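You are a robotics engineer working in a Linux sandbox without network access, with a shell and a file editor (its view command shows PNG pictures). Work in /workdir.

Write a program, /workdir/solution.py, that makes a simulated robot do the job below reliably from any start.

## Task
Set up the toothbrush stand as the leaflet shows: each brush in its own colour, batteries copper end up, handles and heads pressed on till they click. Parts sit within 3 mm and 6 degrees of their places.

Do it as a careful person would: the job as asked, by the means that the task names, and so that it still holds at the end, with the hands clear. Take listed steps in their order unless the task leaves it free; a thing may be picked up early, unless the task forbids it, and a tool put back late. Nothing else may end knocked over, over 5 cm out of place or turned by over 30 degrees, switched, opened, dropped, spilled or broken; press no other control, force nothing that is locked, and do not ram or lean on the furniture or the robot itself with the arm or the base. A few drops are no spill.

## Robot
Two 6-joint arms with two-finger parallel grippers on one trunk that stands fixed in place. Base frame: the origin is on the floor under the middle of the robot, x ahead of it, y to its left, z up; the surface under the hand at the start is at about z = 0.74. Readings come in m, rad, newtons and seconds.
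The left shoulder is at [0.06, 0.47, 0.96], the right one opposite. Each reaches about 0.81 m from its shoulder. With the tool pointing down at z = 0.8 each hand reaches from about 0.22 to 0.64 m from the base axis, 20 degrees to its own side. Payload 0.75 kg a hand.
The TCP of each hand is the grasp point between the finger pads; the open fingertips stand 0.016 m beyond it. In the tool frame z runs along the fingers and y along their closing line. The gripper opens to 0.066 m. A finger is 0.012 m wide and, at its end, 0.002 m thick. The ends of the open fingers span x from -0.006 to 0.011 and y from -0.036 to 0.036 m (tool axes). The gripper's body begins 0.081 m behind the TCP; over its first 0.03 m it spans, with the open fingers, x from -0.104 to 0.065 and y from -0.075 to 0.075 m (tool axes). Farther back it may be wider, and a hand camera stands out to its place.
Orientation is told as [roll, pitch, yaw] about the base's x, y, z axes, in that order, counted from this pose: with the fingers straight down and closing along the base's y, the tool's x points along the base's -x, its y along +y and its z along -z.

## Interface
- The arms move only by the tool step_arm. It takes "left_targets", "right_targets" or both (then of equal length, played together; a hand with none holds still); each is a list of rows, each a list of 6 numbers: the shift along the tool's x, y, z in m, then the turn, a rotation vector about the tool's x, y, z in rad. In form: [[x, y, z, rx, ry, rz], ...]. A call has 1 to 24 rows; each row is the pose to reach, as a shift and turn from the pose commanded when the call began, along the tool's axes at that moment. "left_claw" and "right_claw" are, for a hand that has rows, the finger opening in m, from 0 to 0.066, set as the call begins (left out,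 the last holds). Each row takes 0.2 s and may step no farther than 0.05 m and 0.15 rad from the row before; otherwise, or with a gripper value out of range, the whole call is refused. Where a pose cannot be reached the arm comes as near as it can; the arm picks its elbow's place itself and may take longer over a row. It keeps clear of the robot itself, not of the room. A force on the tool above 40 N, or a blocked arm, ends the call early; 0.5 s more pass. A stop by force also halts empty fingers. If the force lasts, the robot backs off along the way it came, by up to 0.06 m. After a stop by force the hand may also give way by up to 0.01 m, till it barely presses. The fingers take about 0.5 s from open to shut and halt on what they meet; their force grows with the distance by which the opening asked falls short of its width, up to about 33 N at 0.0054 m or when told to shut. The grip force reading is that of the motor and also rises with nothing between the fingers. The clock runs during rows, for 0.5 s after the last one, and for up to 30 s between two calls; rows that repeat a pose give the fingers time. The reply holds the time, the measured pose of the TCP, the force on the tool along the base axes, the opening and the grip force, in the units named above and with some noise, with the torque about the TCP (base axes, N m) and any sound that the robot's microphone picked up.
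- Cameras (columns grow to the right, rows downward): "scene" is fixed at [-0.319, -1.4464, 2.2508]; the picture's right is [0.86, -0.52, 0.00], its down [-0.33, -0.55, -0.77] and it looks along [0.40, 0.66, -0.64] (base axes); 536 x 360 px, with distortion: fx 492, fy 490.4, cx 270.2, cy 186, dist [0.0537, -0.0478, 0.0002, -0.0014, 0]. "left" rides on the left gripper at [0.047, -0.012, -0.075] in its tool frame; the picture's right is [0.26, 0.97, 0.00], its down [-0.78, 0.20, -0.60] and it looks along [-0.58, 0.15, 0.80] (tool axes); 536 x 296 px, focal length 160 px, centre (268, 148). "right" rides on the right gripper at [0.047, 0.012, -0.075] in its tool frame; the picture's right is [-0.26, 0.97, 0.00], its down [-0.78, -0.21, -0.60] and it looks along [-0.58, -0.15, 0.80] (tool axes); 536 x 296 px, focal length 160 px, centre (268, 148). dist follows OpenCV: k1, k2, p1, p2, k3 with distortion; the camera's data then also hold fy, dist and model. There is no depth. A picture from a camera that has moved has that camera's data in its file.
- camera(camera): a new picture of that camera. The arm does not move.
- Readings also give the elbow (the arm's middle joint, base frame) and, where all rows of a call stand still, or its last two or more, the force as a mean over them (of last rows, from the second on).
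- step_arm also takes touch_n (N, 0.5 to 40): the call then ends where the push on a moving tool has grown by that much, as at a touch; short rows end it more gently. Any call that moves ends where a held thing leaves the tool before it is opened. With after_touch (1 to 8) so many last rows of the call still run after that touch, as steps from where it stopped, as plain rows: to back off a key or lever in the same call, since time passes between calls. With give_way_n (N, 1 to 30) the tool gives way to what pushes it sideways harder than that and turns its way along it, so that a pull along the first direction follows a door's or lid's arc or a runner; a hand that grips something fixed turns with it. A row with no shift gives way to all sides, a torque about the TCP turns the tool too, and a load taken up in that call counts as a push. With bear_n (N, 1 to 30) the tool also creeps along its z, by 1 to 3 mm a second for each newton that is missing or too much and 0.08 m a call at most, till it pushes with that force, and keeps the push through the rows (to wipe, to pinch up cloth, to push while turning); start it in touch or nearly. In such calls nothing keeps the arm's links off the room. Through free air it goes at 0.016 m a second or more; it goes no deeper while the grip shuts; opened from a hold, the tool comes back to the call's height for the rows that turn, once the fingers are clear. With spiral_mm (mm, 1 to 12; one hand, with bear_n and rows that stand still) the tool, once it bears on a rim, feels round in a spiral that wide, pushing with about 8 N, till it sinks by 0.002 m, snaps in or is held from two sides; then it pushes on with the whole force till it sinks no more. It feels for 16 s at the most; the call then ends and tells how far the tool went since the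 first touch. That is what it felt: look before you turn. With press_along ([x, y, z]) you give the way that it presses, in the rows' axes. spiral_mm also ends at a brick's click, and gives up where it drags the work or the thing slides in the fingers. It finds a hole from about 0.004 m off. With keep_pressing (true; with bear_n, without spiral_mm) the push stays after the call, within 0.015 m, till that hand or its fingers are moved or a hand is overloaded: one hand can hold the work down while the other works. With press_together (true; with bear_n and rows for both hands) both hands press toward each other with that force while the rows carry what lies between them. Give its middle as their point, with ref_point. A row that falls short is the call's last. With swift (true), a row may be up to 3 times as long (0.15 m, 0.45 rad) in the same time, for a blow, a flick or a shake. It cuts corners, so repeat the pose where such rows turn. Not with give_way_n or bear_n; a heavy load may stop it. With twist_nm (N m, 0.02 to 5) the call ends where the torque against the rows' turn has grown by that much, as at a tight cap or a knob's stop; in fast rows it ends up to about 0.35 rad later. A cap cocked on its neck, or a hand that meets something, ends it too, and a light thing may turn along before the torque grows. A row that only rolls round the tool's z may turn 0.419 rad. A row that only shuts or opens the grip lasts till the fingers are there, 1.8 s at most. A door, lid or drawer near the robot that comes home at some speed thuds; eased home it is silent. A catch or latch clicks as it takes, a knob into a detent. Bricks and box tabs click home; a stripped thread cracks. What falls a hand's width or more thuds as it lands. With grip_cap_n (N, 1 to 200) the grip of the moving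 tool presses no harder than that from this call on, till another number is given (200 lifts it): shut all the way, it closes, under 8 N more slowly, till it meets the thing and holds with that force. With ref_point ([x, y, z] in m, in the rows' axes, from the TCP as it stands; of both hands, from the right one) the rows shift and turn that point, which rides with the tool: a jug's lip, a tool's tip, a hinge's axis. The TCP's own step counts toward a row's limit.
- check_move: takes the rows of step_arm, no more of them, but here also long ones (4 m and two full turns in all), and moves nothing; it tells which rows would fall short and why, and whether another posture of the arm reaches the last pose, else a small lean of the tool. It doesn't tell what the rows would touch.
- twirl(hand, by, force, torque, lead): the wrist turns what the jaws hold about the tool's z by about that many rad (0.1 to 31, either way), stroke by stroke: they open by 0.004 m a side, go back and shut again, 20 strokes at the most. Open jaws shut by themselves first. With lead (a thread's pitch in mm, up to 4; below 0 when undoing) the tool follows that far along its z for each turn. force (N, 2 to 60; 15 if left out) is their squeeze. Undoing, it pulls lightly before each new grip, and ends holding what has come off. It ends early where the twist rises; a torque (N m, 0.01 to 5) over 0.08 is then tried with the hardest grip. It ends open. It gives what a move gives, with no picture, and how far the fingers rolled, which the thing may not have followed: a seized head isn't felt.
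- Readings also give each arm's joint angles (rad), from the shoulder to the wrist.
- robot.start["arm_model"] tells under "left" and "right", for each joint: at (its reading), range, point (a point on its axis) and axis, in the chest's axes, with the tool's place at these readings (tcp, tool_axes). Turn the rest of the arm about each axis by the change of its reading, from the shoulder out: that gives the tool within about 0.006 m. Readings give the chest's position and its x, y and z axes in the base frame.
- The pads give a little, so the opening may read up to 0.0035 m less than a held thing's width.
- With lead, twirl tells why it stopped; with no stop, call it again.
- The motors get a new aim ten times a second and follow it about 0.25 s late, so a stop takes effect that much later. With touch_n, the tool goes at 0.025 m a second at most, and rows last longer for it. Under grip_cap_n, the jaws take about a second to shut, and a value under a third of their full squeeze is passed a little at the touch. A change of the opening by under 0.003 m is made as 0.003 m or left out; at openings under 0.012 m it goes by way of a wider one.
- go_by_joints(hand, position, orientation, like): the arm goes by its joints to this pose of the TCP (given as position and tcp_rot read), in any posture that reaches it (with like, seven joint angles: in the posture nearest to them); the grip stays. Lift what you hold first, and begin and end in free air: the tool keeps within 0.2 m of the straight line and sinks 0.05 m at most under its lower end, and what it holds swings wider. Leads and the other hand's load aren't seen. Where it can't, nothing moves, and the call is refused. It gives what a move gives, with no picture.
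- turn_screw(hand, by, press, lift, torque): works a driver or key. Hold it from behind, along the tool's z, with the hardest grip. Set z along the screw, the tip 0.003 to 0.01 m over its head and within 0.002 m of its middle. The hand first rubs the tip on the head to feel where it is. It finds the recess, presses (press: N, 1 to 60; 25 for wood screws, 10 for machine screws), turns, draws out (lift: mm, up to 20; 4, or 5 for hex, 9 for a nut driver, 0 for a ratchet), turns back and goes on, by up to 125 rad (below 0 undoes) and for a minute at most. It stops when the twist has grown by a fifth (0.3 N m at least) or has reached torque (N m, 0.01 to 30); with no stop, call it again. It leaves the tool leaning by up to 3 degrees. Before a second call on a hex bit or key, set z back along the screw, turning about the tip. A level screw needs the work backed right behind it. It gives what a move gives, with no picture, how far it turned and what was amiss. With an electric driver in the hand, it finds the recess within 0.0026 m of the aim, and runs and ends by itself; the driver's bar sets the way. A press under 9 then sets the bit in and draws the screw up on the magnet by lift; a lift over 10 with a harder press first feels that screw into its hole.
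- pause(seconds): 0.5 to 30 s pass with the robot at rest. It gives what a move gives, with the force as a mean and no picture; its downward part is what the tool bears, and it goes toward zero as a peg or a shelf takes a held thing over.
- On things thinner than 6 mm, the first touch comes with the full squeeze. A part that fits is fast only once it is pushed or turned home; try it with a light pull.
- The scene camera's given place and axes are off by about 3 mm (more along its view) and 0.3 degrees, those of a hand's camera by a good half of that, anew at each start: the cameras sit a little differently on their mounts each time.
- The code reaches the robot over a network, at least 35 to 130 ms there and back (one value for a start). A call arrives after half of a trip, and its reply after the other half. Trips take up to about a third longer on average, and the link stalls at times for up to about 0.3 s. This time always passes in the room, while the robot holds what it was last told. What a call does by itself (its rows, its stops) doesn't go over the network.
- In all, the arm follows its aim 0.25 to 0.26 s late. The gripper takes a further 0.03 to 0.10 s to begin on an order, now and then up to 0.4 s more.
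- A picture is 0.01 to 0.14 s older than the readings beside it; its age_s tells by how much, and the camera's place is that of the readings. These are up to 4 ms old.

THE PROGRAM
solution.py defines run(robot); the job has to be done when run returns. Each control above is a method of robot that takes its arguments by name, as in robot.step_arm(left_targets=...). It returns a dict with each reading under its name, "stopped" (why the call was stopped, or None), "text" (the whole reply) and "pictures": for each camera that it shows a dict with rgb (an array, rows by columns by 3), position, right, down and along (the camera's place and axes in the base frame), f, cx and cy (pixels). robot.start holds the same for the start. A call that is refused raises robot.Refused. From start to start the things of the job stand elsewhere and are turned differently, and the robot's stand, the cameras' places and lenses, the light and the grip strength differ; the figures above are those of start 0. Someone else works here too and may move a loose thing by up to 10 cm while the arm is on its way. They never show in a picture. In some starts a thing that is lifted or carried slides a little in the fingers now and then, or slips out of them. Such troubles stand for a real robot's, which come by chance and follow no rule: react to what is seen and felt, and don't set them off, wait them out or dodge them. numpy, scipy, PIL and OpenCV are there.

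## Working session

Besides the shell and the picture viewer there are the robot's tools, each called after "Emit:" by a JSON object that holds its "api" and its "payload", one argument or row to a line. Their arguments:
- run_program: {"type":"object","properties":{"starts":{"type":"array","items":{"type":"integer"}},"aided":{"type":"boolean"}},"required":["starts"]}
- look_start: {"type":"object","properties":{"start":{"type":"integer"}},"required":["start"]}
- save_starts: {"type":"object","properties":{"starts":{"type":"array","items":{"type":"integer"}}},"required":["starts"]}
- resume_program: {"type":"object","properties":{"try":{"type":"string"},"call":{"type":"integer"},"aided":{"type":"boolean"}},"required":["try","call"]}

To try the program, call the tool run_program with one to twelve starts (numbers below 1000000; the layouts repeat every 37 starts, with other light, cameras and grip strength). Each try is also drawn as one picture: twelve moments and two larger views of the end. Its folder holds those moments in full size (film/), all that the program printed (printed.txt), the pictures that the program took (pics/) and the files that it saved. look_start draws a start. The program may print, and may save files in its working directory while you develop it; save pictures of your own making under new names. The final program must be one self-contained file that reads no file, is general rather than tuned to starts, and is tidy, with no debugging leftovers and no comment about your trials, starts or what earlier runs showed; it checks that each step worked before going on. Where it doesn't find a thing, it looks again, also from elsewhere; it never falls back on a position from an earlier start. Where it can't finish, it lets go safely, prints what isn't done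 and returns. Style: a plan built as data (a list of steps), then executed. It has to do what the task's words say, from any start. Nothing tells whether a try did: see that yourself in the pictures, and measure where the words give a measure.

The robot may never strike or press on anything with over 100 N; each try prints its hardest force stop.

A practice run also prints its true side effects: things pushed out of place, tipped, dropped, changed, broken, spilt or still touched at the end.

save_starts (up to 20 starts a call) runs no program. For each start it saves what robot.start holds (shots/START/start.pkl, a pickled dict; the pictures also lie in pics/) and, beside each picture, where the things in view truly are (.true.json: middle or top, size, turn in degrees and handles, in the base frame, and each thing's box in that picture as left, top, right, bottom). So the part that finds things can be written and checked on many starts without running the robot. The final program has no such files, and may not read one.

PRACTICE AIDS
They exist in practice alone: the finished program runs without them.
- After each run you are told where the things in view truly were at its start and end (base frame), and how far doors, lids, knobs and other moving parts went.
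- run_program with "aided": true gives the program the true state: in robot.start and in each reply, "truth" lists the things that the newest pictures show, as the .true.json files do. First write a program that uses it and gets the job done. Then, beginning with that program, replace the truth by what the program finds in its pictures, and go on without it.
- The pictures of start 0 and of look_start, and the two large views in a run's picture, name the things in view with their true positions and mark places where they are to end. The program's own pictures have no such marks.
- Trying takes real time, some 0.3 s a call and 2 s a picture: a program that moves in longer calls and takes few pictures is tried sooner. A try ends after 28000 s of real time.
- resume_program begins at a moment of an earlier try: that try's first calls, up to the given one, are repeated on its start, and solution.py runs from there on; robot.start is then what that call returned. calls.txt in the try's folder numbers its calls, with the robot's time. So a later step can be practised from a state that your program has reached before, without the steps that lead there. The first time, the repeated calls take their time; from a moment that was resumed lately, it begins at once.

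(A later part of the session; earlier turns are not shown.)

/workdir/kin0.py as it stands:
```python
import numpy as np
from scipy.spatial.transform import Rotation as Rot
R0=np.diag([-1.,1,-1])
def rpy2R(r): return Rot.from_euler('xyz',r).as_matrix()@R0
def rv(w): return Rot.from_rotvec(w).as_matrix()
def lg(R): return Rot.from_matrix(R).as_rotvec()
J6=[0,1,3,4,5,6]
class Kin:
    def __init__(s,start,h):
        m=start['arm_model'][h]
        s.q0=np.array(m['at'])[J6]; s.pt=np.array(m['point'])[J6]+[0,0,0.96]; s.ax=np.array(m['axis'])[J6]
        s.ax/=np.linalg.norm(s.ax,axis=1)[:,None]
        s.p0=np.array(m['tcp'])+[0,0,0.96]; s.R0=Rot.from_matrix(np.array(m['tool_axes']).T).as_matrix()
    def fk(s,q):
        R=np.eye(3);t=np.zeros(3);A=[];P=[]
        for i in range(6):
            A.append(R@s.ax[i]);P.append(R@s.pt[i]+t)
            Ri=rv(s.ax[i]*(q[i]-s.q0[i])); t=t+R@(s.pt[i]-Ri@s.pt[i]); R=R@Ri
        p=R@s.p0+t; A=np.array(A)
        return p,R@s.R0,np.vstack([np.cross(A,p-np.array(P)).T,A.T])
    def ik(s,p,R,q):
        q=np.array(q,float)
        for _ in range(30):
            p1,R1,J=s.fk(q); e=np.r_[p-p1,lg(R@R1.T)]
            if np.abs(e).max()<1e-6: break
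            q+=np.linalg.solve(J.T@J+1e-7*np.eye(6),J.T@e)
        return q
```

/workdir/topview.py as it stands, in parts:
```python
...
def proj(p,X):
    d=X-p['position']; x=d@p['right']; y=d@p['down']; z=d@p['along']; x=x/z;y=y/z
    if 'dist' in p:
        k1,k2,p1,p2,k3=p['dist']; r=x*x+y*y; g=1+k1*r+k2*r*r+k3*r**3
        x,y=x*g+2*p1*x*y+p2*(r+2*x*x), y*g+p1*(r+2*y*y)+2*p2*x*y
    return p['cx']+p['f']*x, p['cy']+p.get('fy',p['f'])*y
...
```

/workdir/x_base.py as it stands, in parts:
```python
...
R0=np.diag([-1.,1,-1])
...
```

View /workdir/v/a.png

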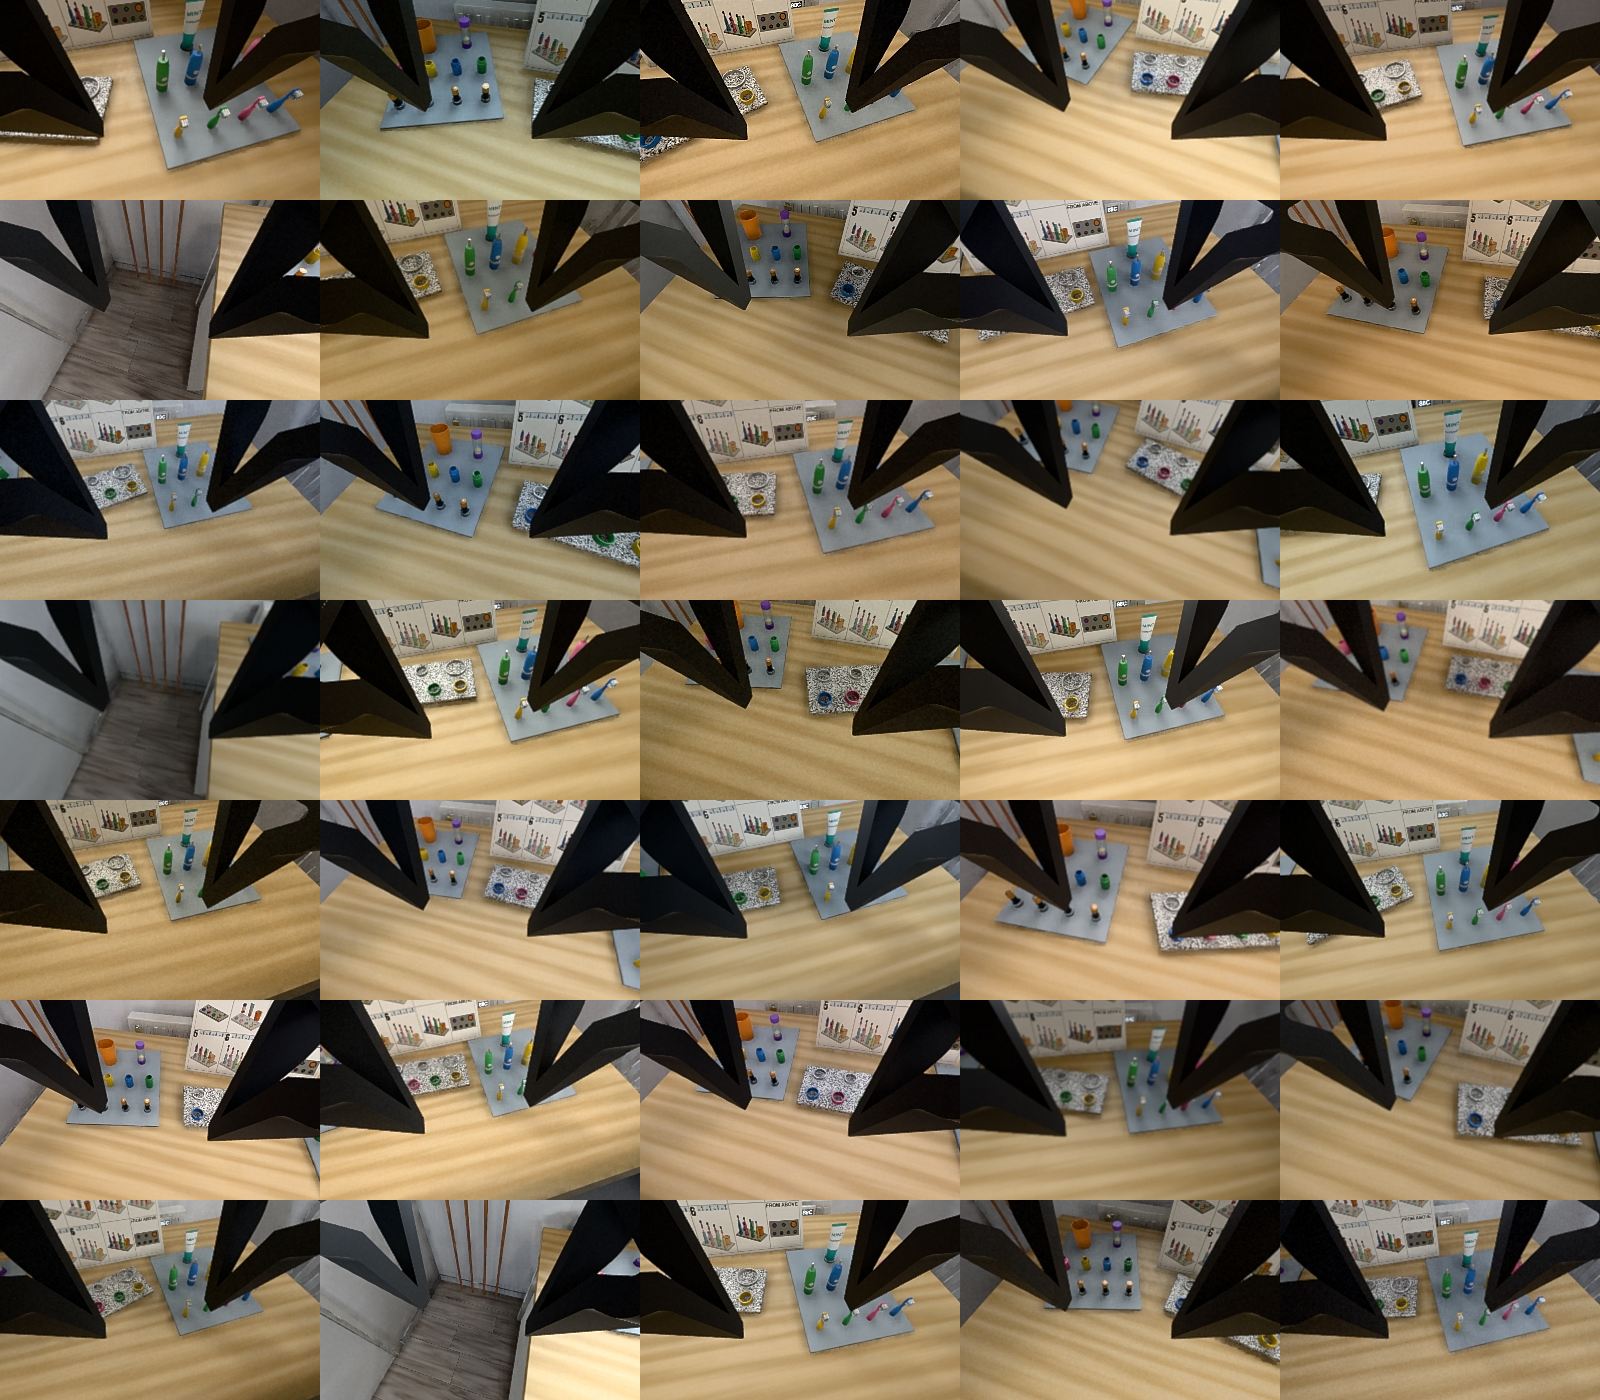

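```bash
mkdir -p /workdir/src; cd /workdir; cat > src/a_head.py <<'E'
import cv2
import numpy as np
from scipy.spatial.transform import Rotation

MM = 0.001
DEG = np.pi / 180
UP = np.array([0.0, 0.0, 1.0])


def turn(vector):
    return cv2.Rodrigues(np.asarray(vector, float))[0]


def turn_of(R):
    return Rotation.from_matrix(R).as_rotvec()


def spin(angle):
    return turn(UP * angle)


def unit(v):
    return v / np.linalg.norm(v, axis=-1, keepdims=True)


def norm(v):
    return float(np.linalg.norm(v))


def wrap(angle):
    return (angle + np.pi) % (2 * np.pi) - np.pi

E
cat > vis0.py <<'E'
exec(open('/workdir/src/a_head.py').read())
ANG=np.linspace(0,2*np.pi,40,endpoint=False)
class Lathe:
    def __init__(s,colour,profile,at=(0,0,0)):
        s.colour=colour; s.prof=np.array(profile,float)*MM; s.at=np.array(at,float)*MM
    def outline(s,eye,step):
        e=eye-s.at; D=np.hypot(e[0],e[1]); a0=np.arctan2(e[1],e[0])
        P=np.vstack([[0,s.prof[0,1]],s.prof,[0,s.prof[-1,1]]])
        d=np.diff(P,axis=0); L=np.linalg.norm(d,axis=1); n=np.c_[d[:,1],-d[:,0]]/np.maximum(L,1e-9)[:,None]
        X=[];N=[]
        for i in range(1,len(d)-1):
            if abs(n[i,0])<1e-3: continue
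            c=(P[i,0]+n[i,1]/n[i,0]*(P[i,1]-e[2]))/D
            if abs(c)>=1: continue
            k=max(1,int(round(L[i]/step))); q=P[i]+d[i]*((np.arange(k)+.5)/k)[:,None]
            for a in (a0+np.arccos(c),a0-np.arccos(c)):
                u=np.array([np.cos(a),np.sin(a),0])
                X.append(q[:,:1]*u+q[:,1:]*UP); N.append(np.tile(n[i,0]*u+n[i,1]*UP,(k,1)))
        for i in range(1,len(P)-1):
            if n[i-1,0]*n[i,1]-n[i-1,1]*n[i,0]<=0: continue
            r,z=P[i]; k=max(8,int(2*np.pi*r/step)); a=a0+(np.arange(k)+.5)*2*np.pi/k
            u=np.c_[np.cos(a),np.sin(a),np.zeros(k)]; x=r*u+z*UP; v=e-x; vr=(v*u).sum(1)
            f0=n[i-1,0]*vr+n[i-1,1]*v[:,2]; f1=n[i,0]*vr+n[i,1]*v[:,2]; ok=f0*f1<0
            m=np.abs(f1[ok,None])*n[i-1]+np.abs(f0[ok,None])*n[i]
            X.append(x[ok]); N.append(unit(m[:,:1]*u[ok]+m[:,1:]*UP))
        return np.vstack(X)+s.at,np.vstack(N)
    def hulls(s):
        c=np.c_[np.cos(ANG),np.sin(ANG),0*ANG]
        R=[s.at+r*c+z*UP for r,z in s.prof]
        return [np.vstack(R[i:i+2]) for i in range(len(R)-1)]
class Block:
    "convex stack of rectangles (half x, half y, z)"
    def __init__(s,colour,levels,at=(0,0,0)):
        s.colour=colour; s.at=np.array(at,float)*MM
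        sg=np.array([[1,1],[-1,1],[-1,-1],[1,-1]])
        s.V=np.vstack([np.c_[sg*[a,b],[z]*4] for a,b,z in levels])*MM+s.at
    def outline(s,eye,step):
        w=unit(s.V.mean(0)-eye); u=unit(np.cross(w,[0.3,0.5,0.8])); v=np.cross(w,u); d=s.V-eye
        idx=cv2.convexHull((np.c_[d@u,d@v]/(d@w)[:,None]*1e3).astype('f4'),returnPoints=False)[:,0]
        X=[];N=[]
        for i,j in zip(idx,np.roll(idx,1)):
            k=max(1,int(norm(s.V[i]-s.V[j])/step)); t=((np.arange(k)+.5)/k)[:,None]
            n=unit(np.cross(d[i],d[j])); n*=-np.sign(n@w)
            X.append(s.V[i]*t+s.V[j]*(1-t)); N.append(np.tile(n,(k,1)))
        return np.vstack(X),np.vstack(N)
    def hulls(s): return [s.V]
class Body:
    def __init__(s,pieces,p,R=None,sig=(0,0,0,0,0,0)):
        s.pieces=pieces; s.p=np.array(p,float); s.R=np.eye(3) if R is None else R; s.loosen(sig)
    def loosen(s,sig): s.p0=s.p.copy(); s.R0=s.R.copy(); s.sig=np.maximum(np.array(sig,float),1e-7)
HUES={'blue':(210,25,.45),'pink':(340,20,.4),'green':(125,35,.4),'yellow':(48,10,.72),'orange':(25,10,.75),'purple':(275,22,.35),'teal':(172,14,.45),'copper':(32,12,.4)}
def ramp(x,w): return np.clip(x/w*.5+.5,0,1)
class View(Body):
    def __init__(s,pic,gain=(1,1,1),sig=(.01,.01,.01,.07,.07,.07)):
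        R=Rotation.from_matrix(np.array([pic['right'],pic['down'],pic['along']]).T).as_matrix()
        Body.__init__(s,[],pic['position'],R,sig); s.pic=pic
        s.rgb=pic['rgb'].astype('f4')/255*np.array(gain,'f4'); s.hsv=cv2.cvtColor(s.rgb,cv2.COLOR_RGB2HSV); s.maps={}
        s.f=np.array([pic['f'],pic.get('fy',pic['f'])]); s.c=np.array([pic['cx'],pic['cy']])-.5; s.dist=pic.get('dist')
    def project(s,X):
        d=(X-s.p)@s.R; z=np.maximum(d[...,2:],1e-3); q=d[...,:2]/z
        if s.dist is not None:
            r=np.minimum((q*q).sum(-1,keepdims=True),1.0); q=q*(1+s.dist[0]*r+s.dist[1]*r*r)
        return q*s.f+s.c
    def like(s,c):
        if c not in s.maps:
            h,sa,v=s.hsv.transpose(2,0,1)
            if c=='grey': m=ramp(.3-sa,.1)
            elif c=='dark': m=ramp(.2-v,.08)
            else:
                h0,w,s0=HUES[c]; m=ramp(w-np.abs((h-h0+180)%360-180),4)*ramp(sa-s0,.1)*ramp(v-.1,.04)
            s.maps[c]=m.astype('f4')
        return s.maps[c]
def sample(im,uv):
    uv=uv.astype('f4'); return cv2.remap(im,uv[...,0],uv[...,1],cv2.INTER_LINEAR,borderMode=cv2.BORDER_REPLICATE)
def contours(v,bodies,px=1.5):
    H,W=v.rgb.shape[:2]; items=[]
    for b in bodies:
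        for pc in b.pieces:
            c=b.p+b.R@pc.at; items.append((1e3 if pc.colour=='grey' else norm((c-v.p)[:2]),b,pc))
    items.sort(key=lambda t:-t[0]); ids=np.full((H,W),-1,np.int16)
    items=[t for t in items if ((t[1].p+t[1].R@t[2].at-v.p)@v.R[:,2])>0.02]
    for k,(_,b,pc) in enumerate(items):
        for h in pc.hulls():
            cv2.fillConvexPoly(ids,cv2.convexHull((np.clip(v.project(b.p+h@b.R.T),-2e3,2e3)*16).astype('i4')),k,shift=4)
    out=[]; cols=np.array([t[2].colour for t in items]+[''])
    for k,(_,b,pc) in enumerate(items):
        X,N=pc.outline((v.p-b.p)@b.R,px*norm(b.p+b.R@pc.at-v.p)/v.f[0]*(2 if pc.colour=='grey' else 1)); Xw=b.p+X@b.R.T
        uv=v.project(Xw); n=unit((N@b.R.T@v.R)[:,:2])
        ok=(uv>3).all(1)&(uv[:,0]<W-4)&(uv[:,1]<H-4); X,uv,n=X[ok],uv[ok],n[ok]
        g=lambda t:ids[tuple(np.rint(uv+t*n).astype(int).T[::-1])]
        o,i=g(2),g(-1)
        ok=(o<k)&(cols[o]!=pc.colour)&((i<=k)|(cols[i]==pc.colour))
        if ok.any(): out.append((b,pc,X[ok],uv[ok],n[ok]))
    return out
MIX=np.eye(3)-0.9/3
def edges(v,colour,uv,n,reach):
    t=np.arange(-reach-4,reach+4.01,.5); pts=uv[:,None]+t[:,None]*n[:,None]
    P=sample(v.like(colour),pts); S=np.cumsum(P,1)
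    j=np.arange(8,len(t)-8); sc=((S[:,j-1]-S[:,j-6])-(S[:,j+5]-S[:,j]))/5
    k=j[np.argmax(sc-0.15*np.abs(t[j])/reach,1)]; r=np.arange(len(uv)); good=sc[r,k-8]
    if reach>3: return t[k],good>.3
    C=sample(v.rgb,pts); w=(C[r,k-4]-C[r,k+4])@MIX; sig=np.einsum('ntc,nc->nt',C,unit(w+1e-9))
    g=cv2.GaussianBlur(-np.gradient(sig,axis=1),(5,1),1.0)
    win=k[:,None]+np.arange(-3,4); m=k-3+np.argmax(g[r[:,None],win],1)
    a,b,c=g[r,m-1],g[r,m],g[r,m+1]; off=.5*(a-c)/np.minimum(a-2*b+c,-1e-9)
    return t[m]+.5*off,(good>.3)&(np.abs(off)<=.6)&(b>.008)
def measure(v,bodies,reach):
    M=[]
    for b,pc,X,uv,n in contours(v,bodies):
        d,ok=edges(v,pc.colour,uv,n,reach); M.append((v,b,pc,X[ok],(uv+d[:,None]*n)[ok],n[ok],len(X)))
    return M
def resid(m):
    v,b,pc,X,uv,n,_=m; return ((uv-v.project(b.p+X@b.R.T))*n).sum(1)
def fit(views,bodies,reaches=(8,8,5,3,2,2)):
    al=views+bodies; ix={id(a):slice(6*i,6*i+6) for i,a in enumerate(al)}
    for reach in reaches:
        M=[m for v in views for m in measure(v,bodies,reach)]
        for it in range(4):
            w0=np.concatenate([1/a.sig**2 for a in al]); H=np.diag(w0); g=w0*np.concatenate([np.r_[a.p0-a.p,turn_of(a.R0@a.R.T)] for a in al])
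            for m in M:
                v,b,pc,X,uv,n,_=m
                if not len(X): continue
                r=resid(m); x=X@b.R.T; d=(b.p+x-v.p); dc=d@v.R
                G=np.c_[n,-(n*dc[:,:2]).sum(1)/dc[:,2]]*v.f[0]/dc[:,2:]@v.R.T
                J=np.c_[G,np.cross(x,G),-G,-np.cross(d,G)]; s=0.25*reach*(2 if it==0 else 1)
                w=1/(1+(r/s)**2)**2/(0.8**2)*(0.3 if pc.colour=='grey' else 1); i=np.r_[ix[id(b)],ix[id(v)]]
                H[np.ix_(i,i)]+=J.T@(J*w[:,None]); g[i]+=J.T@(w*r)
            dx=np.linalg.solve(H,g)
            for a in al: e=dx[ix[id(a)]]; a.p=a.p+e[:3]; a.R=turn(e[3:])@a.R
    return M
def coarse(v,bodies,span=7):
    cs=contours(v,bodies,3); best=(-1e9,None); R=v.R
    cs=[c for c in cs if c[1].colour!='grey']
    for rng,st in ((span,1.),(1,.5)):
        g=np.arange(-rng,rng+.01,st)*DEG; W=np.stack(np.meshgrid(g,g,g[::2]),-1).reshape(-1,3); Rs=Rotation.from_rotvec(W).as_matrix(); sc=0
        for b,pc,X,uv,n in cs:
            d=np.einsum('ni,kij->knj',(b.p+X@b.R.T-v.p)@R,Rs); q=d[...,:2]/d[...,2:]*v.f+v.c
            P=cv2.GaussianBlur(v.like(pc.colour),(0,0),1.5); sc=sc+(sample(P,q-2*n)-sample(P,q+3*n)).sum(1)
        R=R@Rs[np.argmax(sc)]
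    v.R=R
def draw(v,bodies,k=4,M=None):
    im=cv2.resize(v.pic['rgb'][...,::-1],None,fx=k,fy=k,interpolation=cv2.INTER_CUBIC)
    for b,pc,X,uv,n in contours(v,bodies,1):
        for q in uv: cv2.circle(im,tuple(np.rint((q+.5)*k-.5).astype(int)),0,(255,255,255),-1)
    for m in M or []:
        if m[0] is v:
            for q in m[4]: cv2.circle(im,tuple(np.rint((q+.5)*k-.5).astype(int)),1,(0,0,255),-1)
    return im[::-1,::-1]
E
cat > c1.py <<'E'
from vis0 import *
import pickle
st,log=pickle.load(open('runs/007_start9/log.pkl','rb'))
P=[e for e in log if 'pic' in e]
def stand(x):
    r,z0,z1,w,sp=x[:5]
    return [Lathe(c,[(r,z0),(r,z1)],(w,sp*k,0)) for c,k in (('blue',1.5),('pink',.5),('green',-.5),('yellow',-1.5))]+[Block('grey',[(x[5],x[6],x[7]),(x[5],x[6],z0-x[8]),(x[5]-x[8],x[6]-x[8],z0)])]
x=np.array([16.5,16,31,-36,64,68,135,1,1.])
B=Body(stand(x),[0.577,0.004,0.74])
ims=[]
for i,e in enumerate(P):
    v=View(e['pic'],(0.92,1,1.1)); coarse(v,[B]); M=fit([v],[B])
    r=np.concatenate([resid(m) for m in M]); print(i,len(r),np.median(np.abs(r)).round(2),((v.p-v.p0)*1e3).round(1),np.degrees(turn_of(v.R@v.R0.T)).round(1))
    if i in (1,10): ims.append(draw(v,[B],4,M)[480:,240:1900])
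cv2.imwrite('v/a.png',np.vstack(ims))
E
time python3 c1.py
```

```text
0 163 0.55 [ 1.3 -4.5  7.2] [ 2.6 -1.6 -2.5]
1 332 0.81 [-8.9 -6.2 -0.8] [ 2.6 -3.7 -3.5]
2 301 0.67 [-3.3 -8.9  5.8] [ 3.9 -1.9 -2.9]
3 247 0.63 [-0.8 -6.5  2.5] [ 3.  -2.1 -2. ]
4 151 1.07 [-9.5 -7.4  6.8] [-1.6 -2.7  0.8]
5 218 0.66 [-3.  -6.2  5.3] [ 2.6 -2.6 -3. ]
6 216 0.68 [-2.7 -5.3 10.4] [ 3.4 -1.8 -3.2]
7 299 0.81 [ -7.  -10.    3.1] [ 4.2 -2.8 -2.9]
8 269 0.59 [-2.8 -4.3  5.5] [ 3.  -2.5 -3.1]
9 302 0.74 [-7.6 -7.2  1.8] [ 3.3 -3.3 -2.9]
10 267 0.75 [ -3.  -12.7   2.6] [ 3.9 -2.2 -1.6]
11 180 0.49 [4.5 2.7 4.7] [-3.3  0.1  4.9]
12 298 0.86 [-0.9  3.5  0.4] [-5.2 -0.6  4.6]
13 191 0.63 [ 0.2 -0.7  5.5] [-3.  -0.2  5.6]
14 156 0.53 [-0.3  3.2  2.4] [-4.1 -1.2  5. ]
15 278 0.7 [2.  4.8 2.3] [-4.8 -0.7  4.6]
16 194 0.85 [-2.3  3.5  7.1] [-4.9 -1.5  4.4]
17 263 0.55 [-2.1  3.2  1. ] [-4.4 -2.7  5.4]
18 295 0.73 [2.6 2.4 4.7] [-4.9 -1.3  5.2]
19 284 0.87 [-3.1  5.7  3.4] [-5.9 -0.9  4.4]
20 314 0.71 [-3.9  1.6  5.6] [-5.6 -2.3  4.4]
21 208 0.88 [4.7 4.1 8.4] [-5.9 -1.3  4.7]
real	0m1.990s
user	0m1.929s
sys	0m0.182s
```

View /workdir/v/a.png

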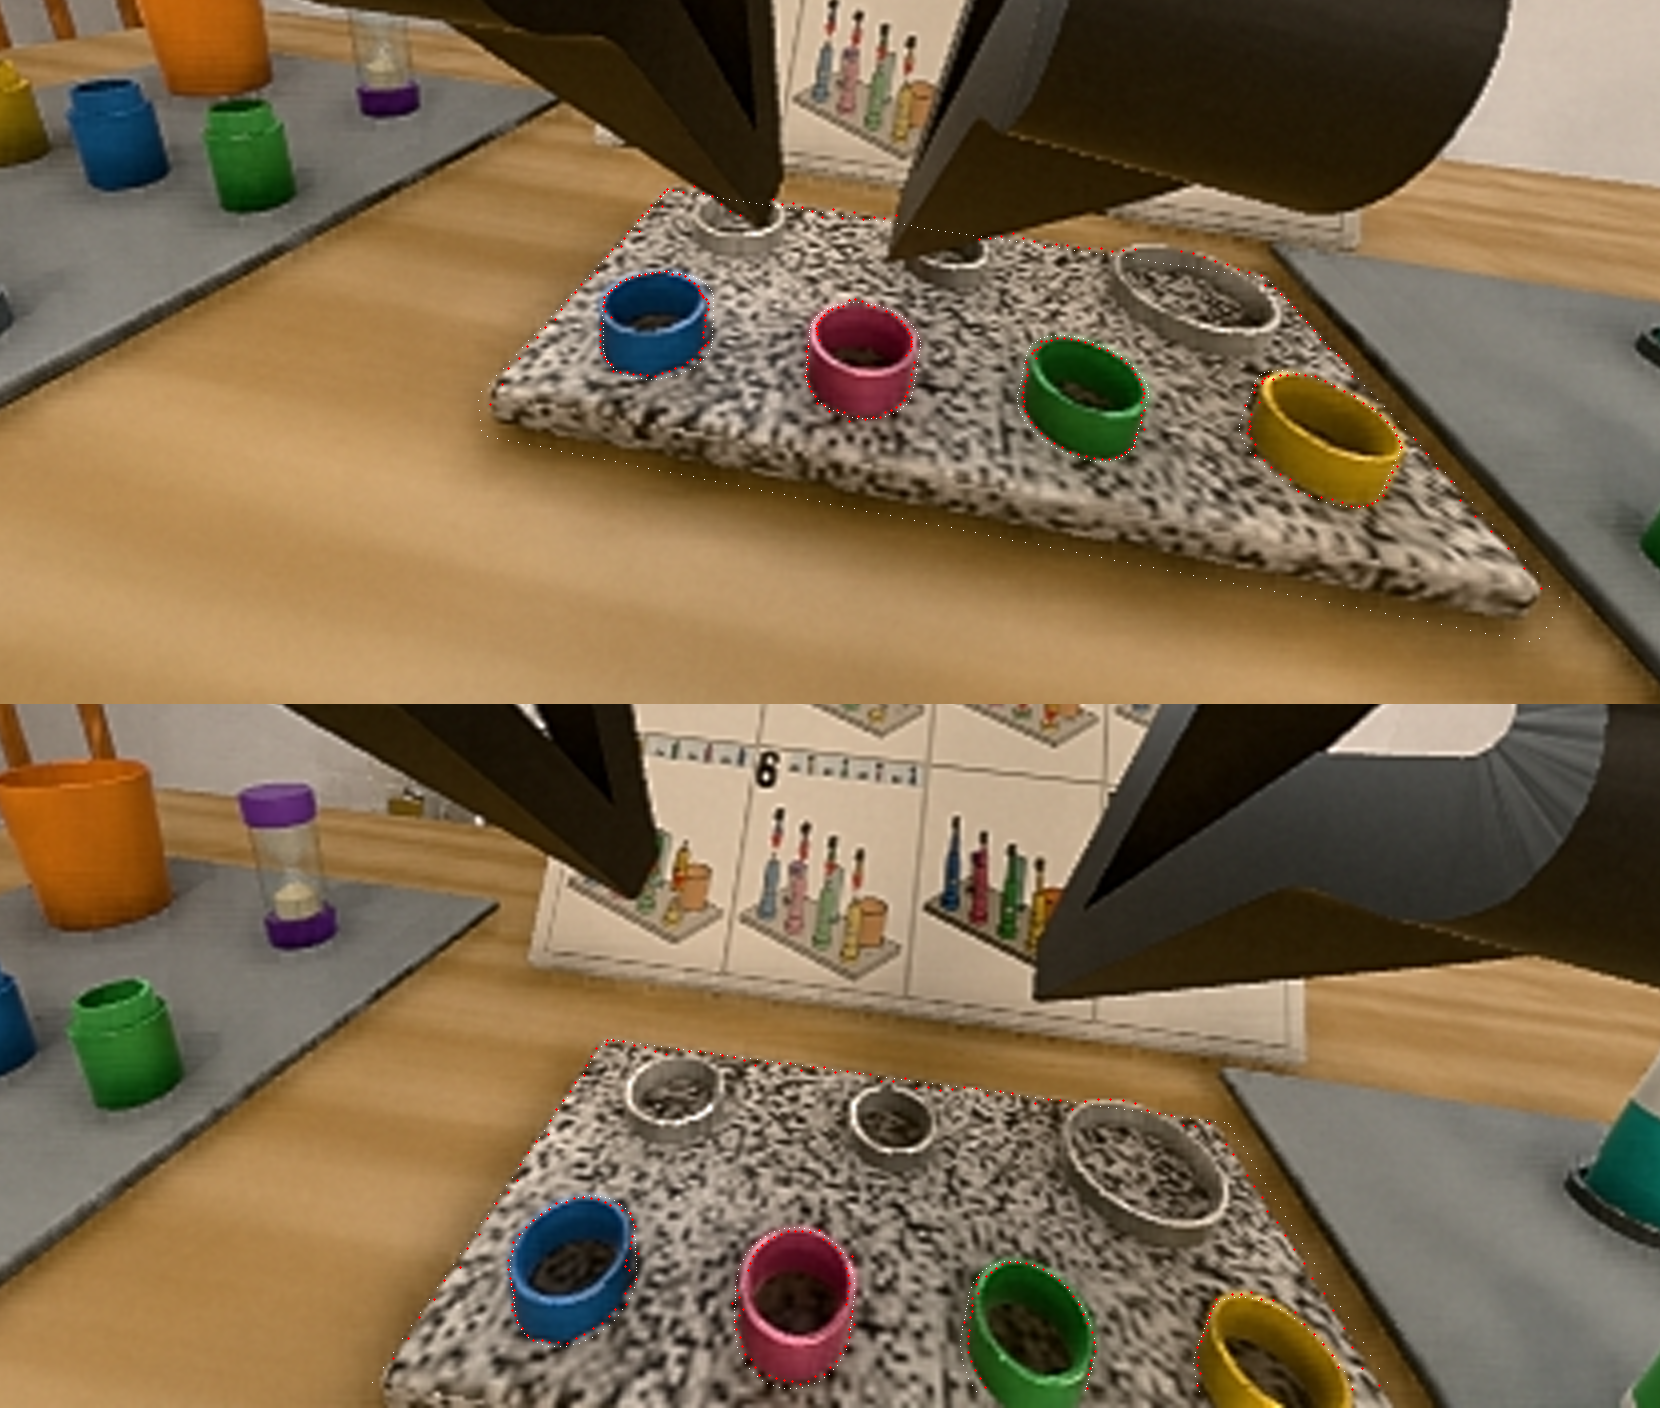

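```bash
cd /workdir; python3 - <<'E'
s=open('vis0.py').read()
s=s.replace("        return np.vstack(X),np.vstack(N)\n    def hulls(s): return [s.V]","        X,N=np.vstack(X),np.vstack(N); ok=(X[:,2]>s.V[0,2]+1e-4)|(s.colour!='grey')\n        return X[ok],N[ok]\n    def hulls(s): return [s.V]")
s=s.replace("MIX=np.eye(3)-0.9/3","MIX=np.eye(3)-0.98/3")
s=s.replace("@MIX;","@(np.eye(3) if colour=='dark' else MIX);")
open('vis0.py','w').write(s)
E
cat > bundle.py <<'E'
from vis0 import *
from scipy.spatial import cKDTree
def bundle(views,bodies,make,x,sx,iters=6,reach=2,verbose=True):
    """make(x) -> list (per body) of pieces. sx prior sigma"""
    x=np.array(x,float); x0=x.copy(); sx=np.array(sx,float); free=[i for i in range(len(x)) if sx[i]>0]
    def setx(x):
        for b,p in zip(bodies,make(x)): b.pieces=p
    for it in range(iters):
        setx(x); M=fit(views,bodies,(3,reach) if it<2 else (reach,))
        M=[m for m in M if len(m[3])>2]; pi=[(bodies.index(m[1]),m[1].pieces.index(m[2])) for m in M]
        def res(x,which=None):
            P=make(x); out=[]
            for m,(i,j) in zip(M,pi):
                v,b=m[0],m[1]; X,N=P[i][j].outline((v.p-b.p)@b.R,0.0005); q=v.project(b.p+X@b.R.T); n=unit((N@b.R.T@v.R)[:,:2])
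                k=cKDTree(np.c_[q,n*3]).query(np.c_[v.project(b.p+m[3]@b.R.T),m[5]*3])[1]; out.append(((m[4]-q[k])*n[k]).sum(1))
            return np.concatenate(out)
        r=res(x); Js=[]
        for i in free:
            y=x.copy(); y[i]+=0.3; z=x.copy(); z[i]-=0.3; Js.append(-(res(y)-res(z))/0.6)
        al=views+bodies; ix={id(a):slice(6*i,6*i+6) for i,a in enumerate(al)}; n=6*len(al)
        w0=np.r_[np.concatenate([1/a.sig**2 for a in al]),1/sx[free]**2]; H=np.diag(w0); g=w0*np.r_[np.concatenate([np.r_[a.p0-a.p,turn_of(a.R0@a.R.T)] for a in al]),(x0-x)[free]]
        Js=np.array(Js).T; o=0
        for m in M:
            v,b,pc,X,uv,nn,_=m; xx=X@b.R.T; d=(b.p+xx-v.p); dc=d@v.R; sl=slice(o,o+len(X)); o+=len(X)
            G=np.c_[nn,-(nn*dc[:,:2]).sum(1)/dc[:,2]]*v.f[0]/dc[:,2:]@v.R.T
            J=np.c_[G,np.cross(xx,G),-G,-np.cross(d,G),Js[sl]]; w=1/(1+(r[sl]/.8)**2)**2/.6**2; i=np.r_[ix[id(b)],ix[id(v)],n:n+len(free)]
            H[np.ix_(i,i)]+=J.T@(J*w[:,None]); g[i]+=J.T@(w*r[sl])
        dx=np.linalg.solve(H,g); x[free]+=dx[n:]
        for a in al: e=dx[ix[id(a)]]; a.p=a.p+e[:3]; a.R=turn(e[3:])@a.R
        if verbose: print(it,len(r),np.median(np.abs(r)).round(3),x.round(2).tolist())
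    setx(x); return x
E
cat > c1.py <<'E'
from bundle import *
import pickle
st,log=pickle.load(open('runs/007_start9/log.pkl','rb'))
P=[e for e in log if 'pic' in e]
def stand(x):
    r,z0,z1,w,sp=x[:5]
    return [[Lathe(c,[(r,z0),(r,z1)],(w,sp*k,0)) for c,k in (('blue',1.5),('pink',.5),('green',-.5),('yellow',-1.5))]+[Block('grey',[(x[5],x[6],x[7]),(x[5],x[6],z0-x[8]),(x[5]-x[8],x[6]-x[8],z0)])]]
x=np.array([16,16,31,-36,63,68,135,5,1.5])
B=Body(stand(x)[0],[0.577,0.004,0.74])
V=[]
for i,e in enumerate(P):
    v=View(e['pic'],(0.9,1,1.13)); coarse(v,[B]); M=fit([v],[B]); V.append(v)
x=bundle(V,[B],stand,x,[3,3,0,5,5,0,0,0,2],iters=8)
for i,v in enumerate(V): print(i,((v.p-v.p0)*1e3).round(1),np.degrees(turn_of(v.R@v.R0.T)).round(1),np.degrees(turn_of(v.R0.T@v.R)).round(1))
pickle.dump([(v.p,v.R) for v in V],open('c1.pkl','wb'))
# rectified view of the slab
for z,name in ((0.74+x[1]*MM+0.008,'a'),):
    xs=np.arange(0.075,-0.075,-0.0002); ys=np.arange(0.145,-0.145,-0.0002)
    X=np.stack(np.broadcast_arrays(xs[:,None]+0.577,ys[None,:]+0.004,z),-1)
    im=np.median([sample(V[i].pic['rgb'],V[i].project(X)) for i in (2,3,9,10,12,15,18,19,21)],0).astype('u1')[...,::-1].copy()
    for a in range(-70,71,10): cv2.line(im,(0,(75-a)*5),(15,(75-a)*5),(0,255,255)); cv2.putText(im,str(a),(16,(75-a)*5+4),0,.4,(0,255,255))
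    for a in range(-140,141,10): cv2.line(im,((145-a)*5,0),((145-a)*5,15),(0,255,255)); cv2.putText(im,str(a),((145-a)*5-10,28),0,.35,(0,255,255))
    cv2.imwrite('v/a.png',im)
E
time python3 c1.py
```

```text
0 5039 0.554 [15.89, 16.57, 31.0, -36.59, 64.23, 68.0, 135.0, 5.0, 2.84]
1 4999 0.361 [15.85, 16.8, 31.0, -37.11, 64.74, 68.0, 135.0, 5.0, 3.08]
2 4953 0.288 [15.83, 16.89, 31.0, -37.5, 64.94, 68.0, 135.0, 5.0, 3.22]
3 4943 0.278 [15.83, 16.93, 31.0, -37.65, 65.03, 68.0, 135.0, 5.0, 3.27]
4 4935 0.272 [15.82, 16.94, 31.0, -37.75, 65.07, 68.0, 135.0, 5.0, 3.23]
5 4934 0.272 [15.82, 16.93, 31.0, -37.83, 65.09, 68.0, 135.0, 5.0, 3.18]
6 4931 0.271 [15.82, 16.94, 31.0, -37.9, 65.1, 68.0, 135.0, 5.0, 3.16]
7 4925 0.271 [15.82, 16.92, 31.0, -37.94, 65.11, 68.0, 135.0, 5.0, 3.13]
0 [-4.1 -1.6  3.5] [ 2.3 -2.3 -2.7] [-2.  -0.2  3.7]
1 [-8.3 -5.7  2.2] [ 2.4 -2.7 -3.5] [-2.7 -2.9  3.1]
2 [-6.2 -3.   1.6] [ 2.9 -2.7 -3.5] [-1.6 -2.2  4.5]
3 [-7.7 -5.   2. ] [ 2.6 -2.9 -2.3] [-3.  -1.7  2.9]
4 [-6.2 -3.8  4.1] [ 2.  -2.3 -3.3] [-2.2 -1.7  3.6]
5 [-5.1 -3.9  4.5] [ 2.2 -2.6 -3. ] [-1.7 -1.3  4. ]
6 [-4.2 -0.9  3.3] [ 2.5 -2.4 -3.3] [-1.3 -1.3  4.4]
7 [-6.5 -2.3  2.1] [ 2.6 -2.5 -3.7] [-1.1 -2.   4.7]
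8 [-4.  -1.7  4.3] [ 2.5 -2.5 -3.1] [-0.9 -0.5  4.6]
9 [-6.8 -3.9  2.7] [ 2.7 -2.7 -3.2] [-2.3 -1.8  4. ]
10 [-8.1 -5.1  1.9] [ 2.8 -2.8 -2.9] [-2.8 -2.2  3.4]
11 [ 1.1 -5.5  1.6] [-2.4 -0.4  5.9] [-0.   2.6 -5.9]
12 [-2.4 -3.4 -0.2] [-4.  -0.7  5.3] [-0.9  3.  -6. ]
13 [-1.4 -6.2  1.8] [-2.4 -0.7  6.1] [-0.7  3.  -5.8]
14 [-0.  -4.9  1.4] [-3.  -1.   6.2] [ 0.   3.  -6.3]
15 [-0.2 -2.8  0.7] [-3.8 -1.   5.5] [-0.3  2.7 -6.2]
16 [ 0.7 -2.4  1.2] [-3.8 -1.8  5.8] [ 0.9  3.1 -6.3]
17 [ 0.9 -2.8 -0.4] [-3.2 -1.9  5.8] [ 0.4  2.6 -6.4]
18 [ 0.2 -3.1  0.2] [-3.9 -2.   5.7] [ 0.3  3.  -6.5]
19 [-1.7 -3.  -0.3] [-4.4 -0.9  5.5] [-0.9  3.3 -6.2]
20 [ 0.5 -2.8  0.3] [-4.2 -2.   5.7] [ 0.9  3.7 -6.3]
21 [ 0.5 -2.3 -1.1] [-4.1 -2.5  5.2] [ 0.3  3.  -6.4]
real	0m7.424s
user	0m7.163s
sys	0m0.424s
```

View /workdir/v/a.png

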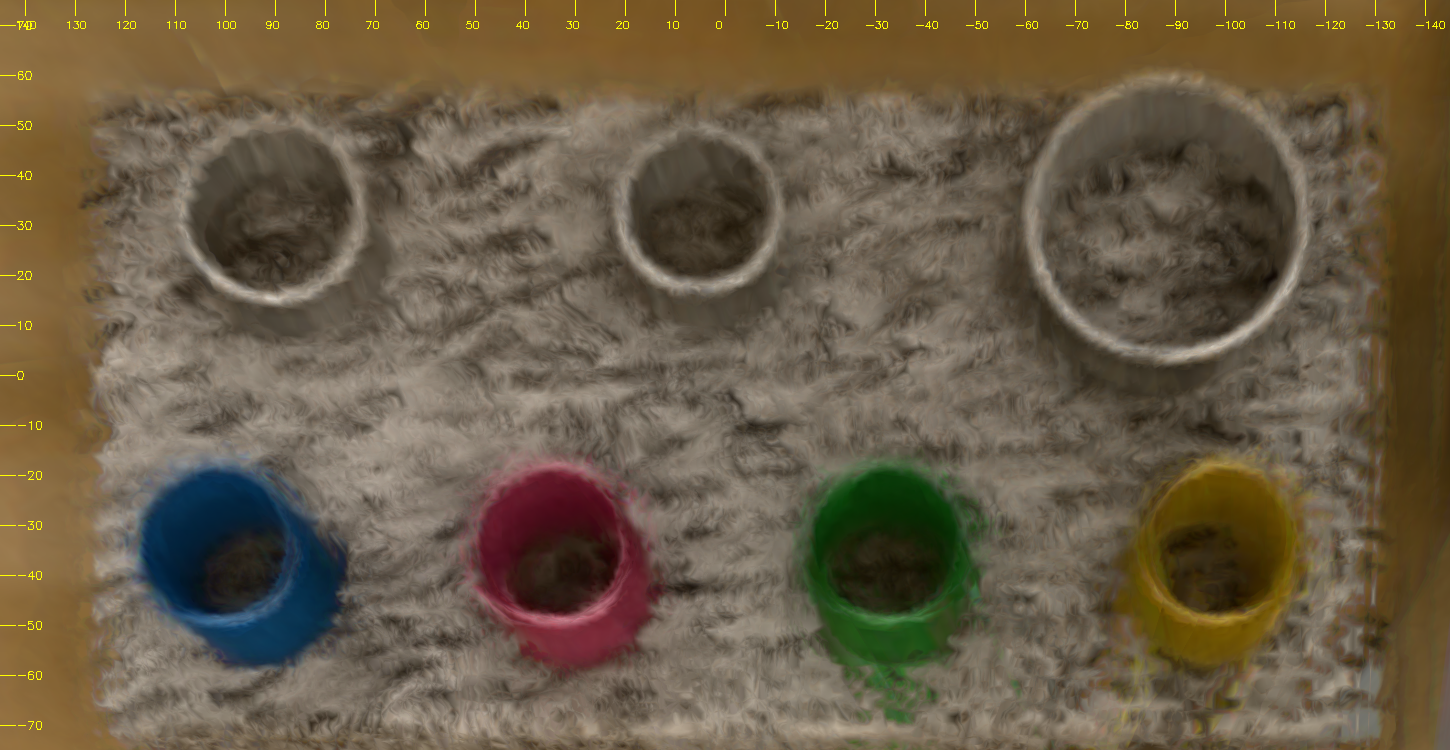

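```bash
cd /workdir; cat > c2.py <<'E'
import pickle,numpy as np
from kin0 import *
from scipy.optimize import least_squares
np.set_printoptions(precision=2,suppress=True,linewidth=200)
st,log=pickle.load(open('runs/007_start9/log.pkl','rb'))
P=[e for e in log if 'pic' in e]; T=pickle.load(open('c1.pkl','rb'))
for h in ('left','right'):
    K=Kin(st,h); D=[]
    for e,(p,R) in zip(P,T):
        if e['h']!=h: continue
        r=e['r'];q=np.array(r[h+'_joint angles'])[J6]; pc=e['pic']; Rc=Rot.from_matrix(np.array([pc['right'],pc['down'],pc['along']]).T).as_matrix()
        p1,R1,J=K.fk(q); print(h,'fk-read',(p1-r[h+'_position'])*1e3,lg(R1@rpy2R(r[h+'_tcp_rot']).T)*1e3,'mount',(pc['position']-p1)@R1*1e3,lg(R1.T@Rc)*1e3) if len(D)<4 else 0
        D.append((q,(pc['position']-p1)@R1,R1.T@Rc,p,R))
    def res(x,pr=True):
        out=[]
        for q,m,Rm,p,R in D:
            p1,R1,J=K.fk(q+x[:6]); out.append(np.r_[(p1+R1@(m+x[6:9])-p)*1e3,np.degrees(lg(R1@rv(x[9:12])@Rm@R.T))*3])
        return np.r_[np.ravel(out),x[:6]/.05,x[6:9]/.002,x[9:12]/.004] if pr else np.array(out)
    s=least_squares(res,np.zeros(12)); print(np.degrees(s.x[:6]),s.x[6:9]*1e3,np.degrees(s.x[9:])); print(res(s.x,False)/[1,1,1,3,3,3])
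    for q,m,Rm,p,R in D:
        Rt=R@Rm.T; print('  q',q,'dq',np.degrees(K.ik(p-Rt@m,Rt,q)-q))
E
python3 c2.py
```

```text
left fk-read [0.07 0.23 0.22] [-0.1   0.2   1.57] mount [ 46.91 -12.25 -74.55] [-542.39 -418.3  1265.39]
left fk-read [-0.09  0.29 -0.17] [1.84 0.47 1.91] mount [ 47.04 -12.49 -74.65] [-544.02 -419.09 1264.45]
left fk-read [-0.51 -0.14  0.37] [-1.21 -0.28 -0.68] mount [ 47.42 -11.57 -74.32] [-543.17 -416.84 1265.28]
left fk-read [-0.49 -0.37  0.99] [-1.62 -0.92  0.18] mount [ 47.18 -11.64 -73.68] [-545.6  -413.9  1265.85]
[ 1.33  0.59 -0.98 -3.37  0.51 -1.05] [ 2.67 -0.92 -4.81] [ 0.05 -0.03  0.01]
[[-0.47 -0.77 -0.3   0.11 -0.11 -0.2 ]
 [ 0.54 -0.22  0.49  0.    0.06  0.17]
 [-0.04 -0.58  0.71 -0.09  0.19  0.23]
 [-0.77  0.23  0.77 -0.09  0.12  0.1 ]
 [ 1.1   0.56 -0.88  0.29 -0.14 -0.29]
 [-0.7   1.84 -1.52 -0.05 -0.23 -0.28]
 [ 0.17 -0.92 -0.01  0.1  -0.04 -0.03]
 [ 0.46 -0.46  0.12 -0.08  0.06  0.08]
 [-0.02  0.43 -0.94 -0.09 -0.01 -0.1 ]
 [ 0.1   0.16  0.03 -0.16  0.06  0.06]
 [ 0.14 -0.04  0.83 -0.14  0.17  0.19]]
  q [ 0.83  0.47  1.27 -0.09  1.26  0.51] dq [ 1.48 -0.21 -0.53 -3.21  0.84 -0.79]
  q [ 0.94  0.72  1.26 -0.58  0.9   1.24] dq [ 1.86 -0.16  0.03 -3.65  0.42 -0.46]
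  q [ 0.79  0.57  1.37 -0.31  0.7   0.54] dq [ 1.62 -0.47  0.53 -3.85  0.03 -0.62]
  q [ 0.93  0.8   0.83 -0.45  1.2   1.  ] dq [ 1.77 -0.01 -0.19 -3.66  0.46 -0.64]
  q [ 0.9   0.43  1.58 -0.27  0.91  0.81] dq [ 1.82 -0.34 -0.36 -3.15  0.8  -0.43]
  q [ 1.    0.47  1.44 -0.24  0.9   0.62] dq [ 1.68  0.05 -1.05 -3.2   1.35 -0.7 ]
  q [ 0.8   0.35  1.57 -0.14  0.87  0.33] dq [ 1.5  -0.52  0.06 -3.28  0.5  -0.9 ]
  q [ 0.82  0.61  1.42 -0.2   0.66  0.38] dq [ 1.59 -0.55  0.49 -3.69  0.21 -0.64]
  q [ 0.84  0.5   1.35 -0.05  1.01  0.14] dq [ 1.54 -0.34 -0.36 -3.45  0.89 -0.77]
  q [ 0.9   0.58  1.29 -0.34  0.92  0.79] dq [ 1.78 -0.2  -0.18 -3.64  0.68 -0.63]
  q [ 0.9   0.72  1.07 -0.48  1.    1.01] dq [ 1.83 -0.2   0.16 -3.82  0.34 -0.49]
right fk-read [-0.21  0.25  0.5 ] [ 0.76 -0.15  1.99] mount [ 45.63  11.36 -73.56] [-447.41 -580.66 1760.98]
right fk-read [ 0.07 -0.13 -0.53] [ 1.72 -0.64 -1.01] mount [ 45.88  11.89 -73.79] [-449.35 -582.44 1759.45]
right fk-read [ 0.57  0.06 -0.2 ] [ 1.24  0.68 -0.45] mount [ 46.69  11.53 -74.25] [-445.86 -579.75 1759.62]
right fk-read [-0.05  0.16 -0.46] [-0.55  0.37  1.  ] mount [ 46.02  10.85 -74.09] [-449.42 -579.32 1761.01]
[ 0.59  0.14 -0.13 -1.6   0.7  -5.3 ] [-1.15 -0.2  -1.08] [ 0.12  0.2  -0.04]
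[[-1.15  1.22 -1.09 -0.22 -0.32  0.09]
 [ 0.22 -0.54  0.72  0.06  0.08 -0.11]
 [ 0.4   1.63 -1.4  -0.39 -0.05 -0.12]
 [-0.06  0.96 -0.95 -0.07 -0.2  -0.09]
 [-0.69 -1.17 -0.23  0.13 -0.12 -0.02]
 [ 0.34 -0.58 -0.85  0.29 -0.06  0.31]
 [ 0.5  -0.43  1.    0.11  0.21  0.17]
 [ 0.31 -0.22  0.2   0.13  0.16  0.04]
 [ 0.2  -0.88  1.14  0.09  0.14 -0.17]
 [-0.39  0.22 -0.24  0.16 -0.03  0.08]
 [-0.17 -0.62  1.19  0.06  0.23  0.08]]
  q [ 0.83  0.46  1.28 -0.08  1.26  0.5 ] dq [ 0.23  0.35 -0.89 -1.18  1.5  -5.72]
  q [ 0.89  0.72  0.94 -0.36  1.2   0.92] dq [ 0.6   0.44 -0.83 -1.55  1.26 -5.6 ]
  q [ 0.93  0.56  1.24 -0.17  1.2   0.8 ] dq [ 0.37 -0.2  -0.06 -1.23  0.84 -5.76]
  q [ 0.9   0.68  1.25 -0.16  0.96  0.52] dq [ 0.44  0.11 -0.54 -1.28  1.38 -5.77]
  q [ 0.88  0.68  1.02 -0.24  1.14  0.65] dq [ 0.57  0.82 -1.69 -1.45  1.94 -5.68]
  q [ 0.72  0.46  1.6   0.02  0.62 -0.05] dq [ 0.77  0.2  -0.77 -2.46  1.69 -4.28]
  q [ 0.8   0.46  1.37 -0.03  0.99  0.07] dq [ 0.76  0.33 -0.52 -2.12  1.06 -4.81]
  q [ 0.78  0.56  1.35 -0.1   0.79  0.22] dq [ 0.7   0.24 -0.57 -2.04  1.27 -5.  ]
  q [ 0.85  0.54  1.33 -0.45  0.95  0.95] dq [ 0.67  0.38 -0.62 -1.59  1.11 -5.55]
  q [ 0.66  0.55  1.6   0.02  0.39 -0.03] dq [ 0.61  0.13 -0.57 -2.31  1.45 -4.66]
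  q [ 0.78  0.63  1.11 -0.06  0.84  0.1 ] dq [ 0.7   0.4  -0.66 -2.11  1.08 -4.95]
```

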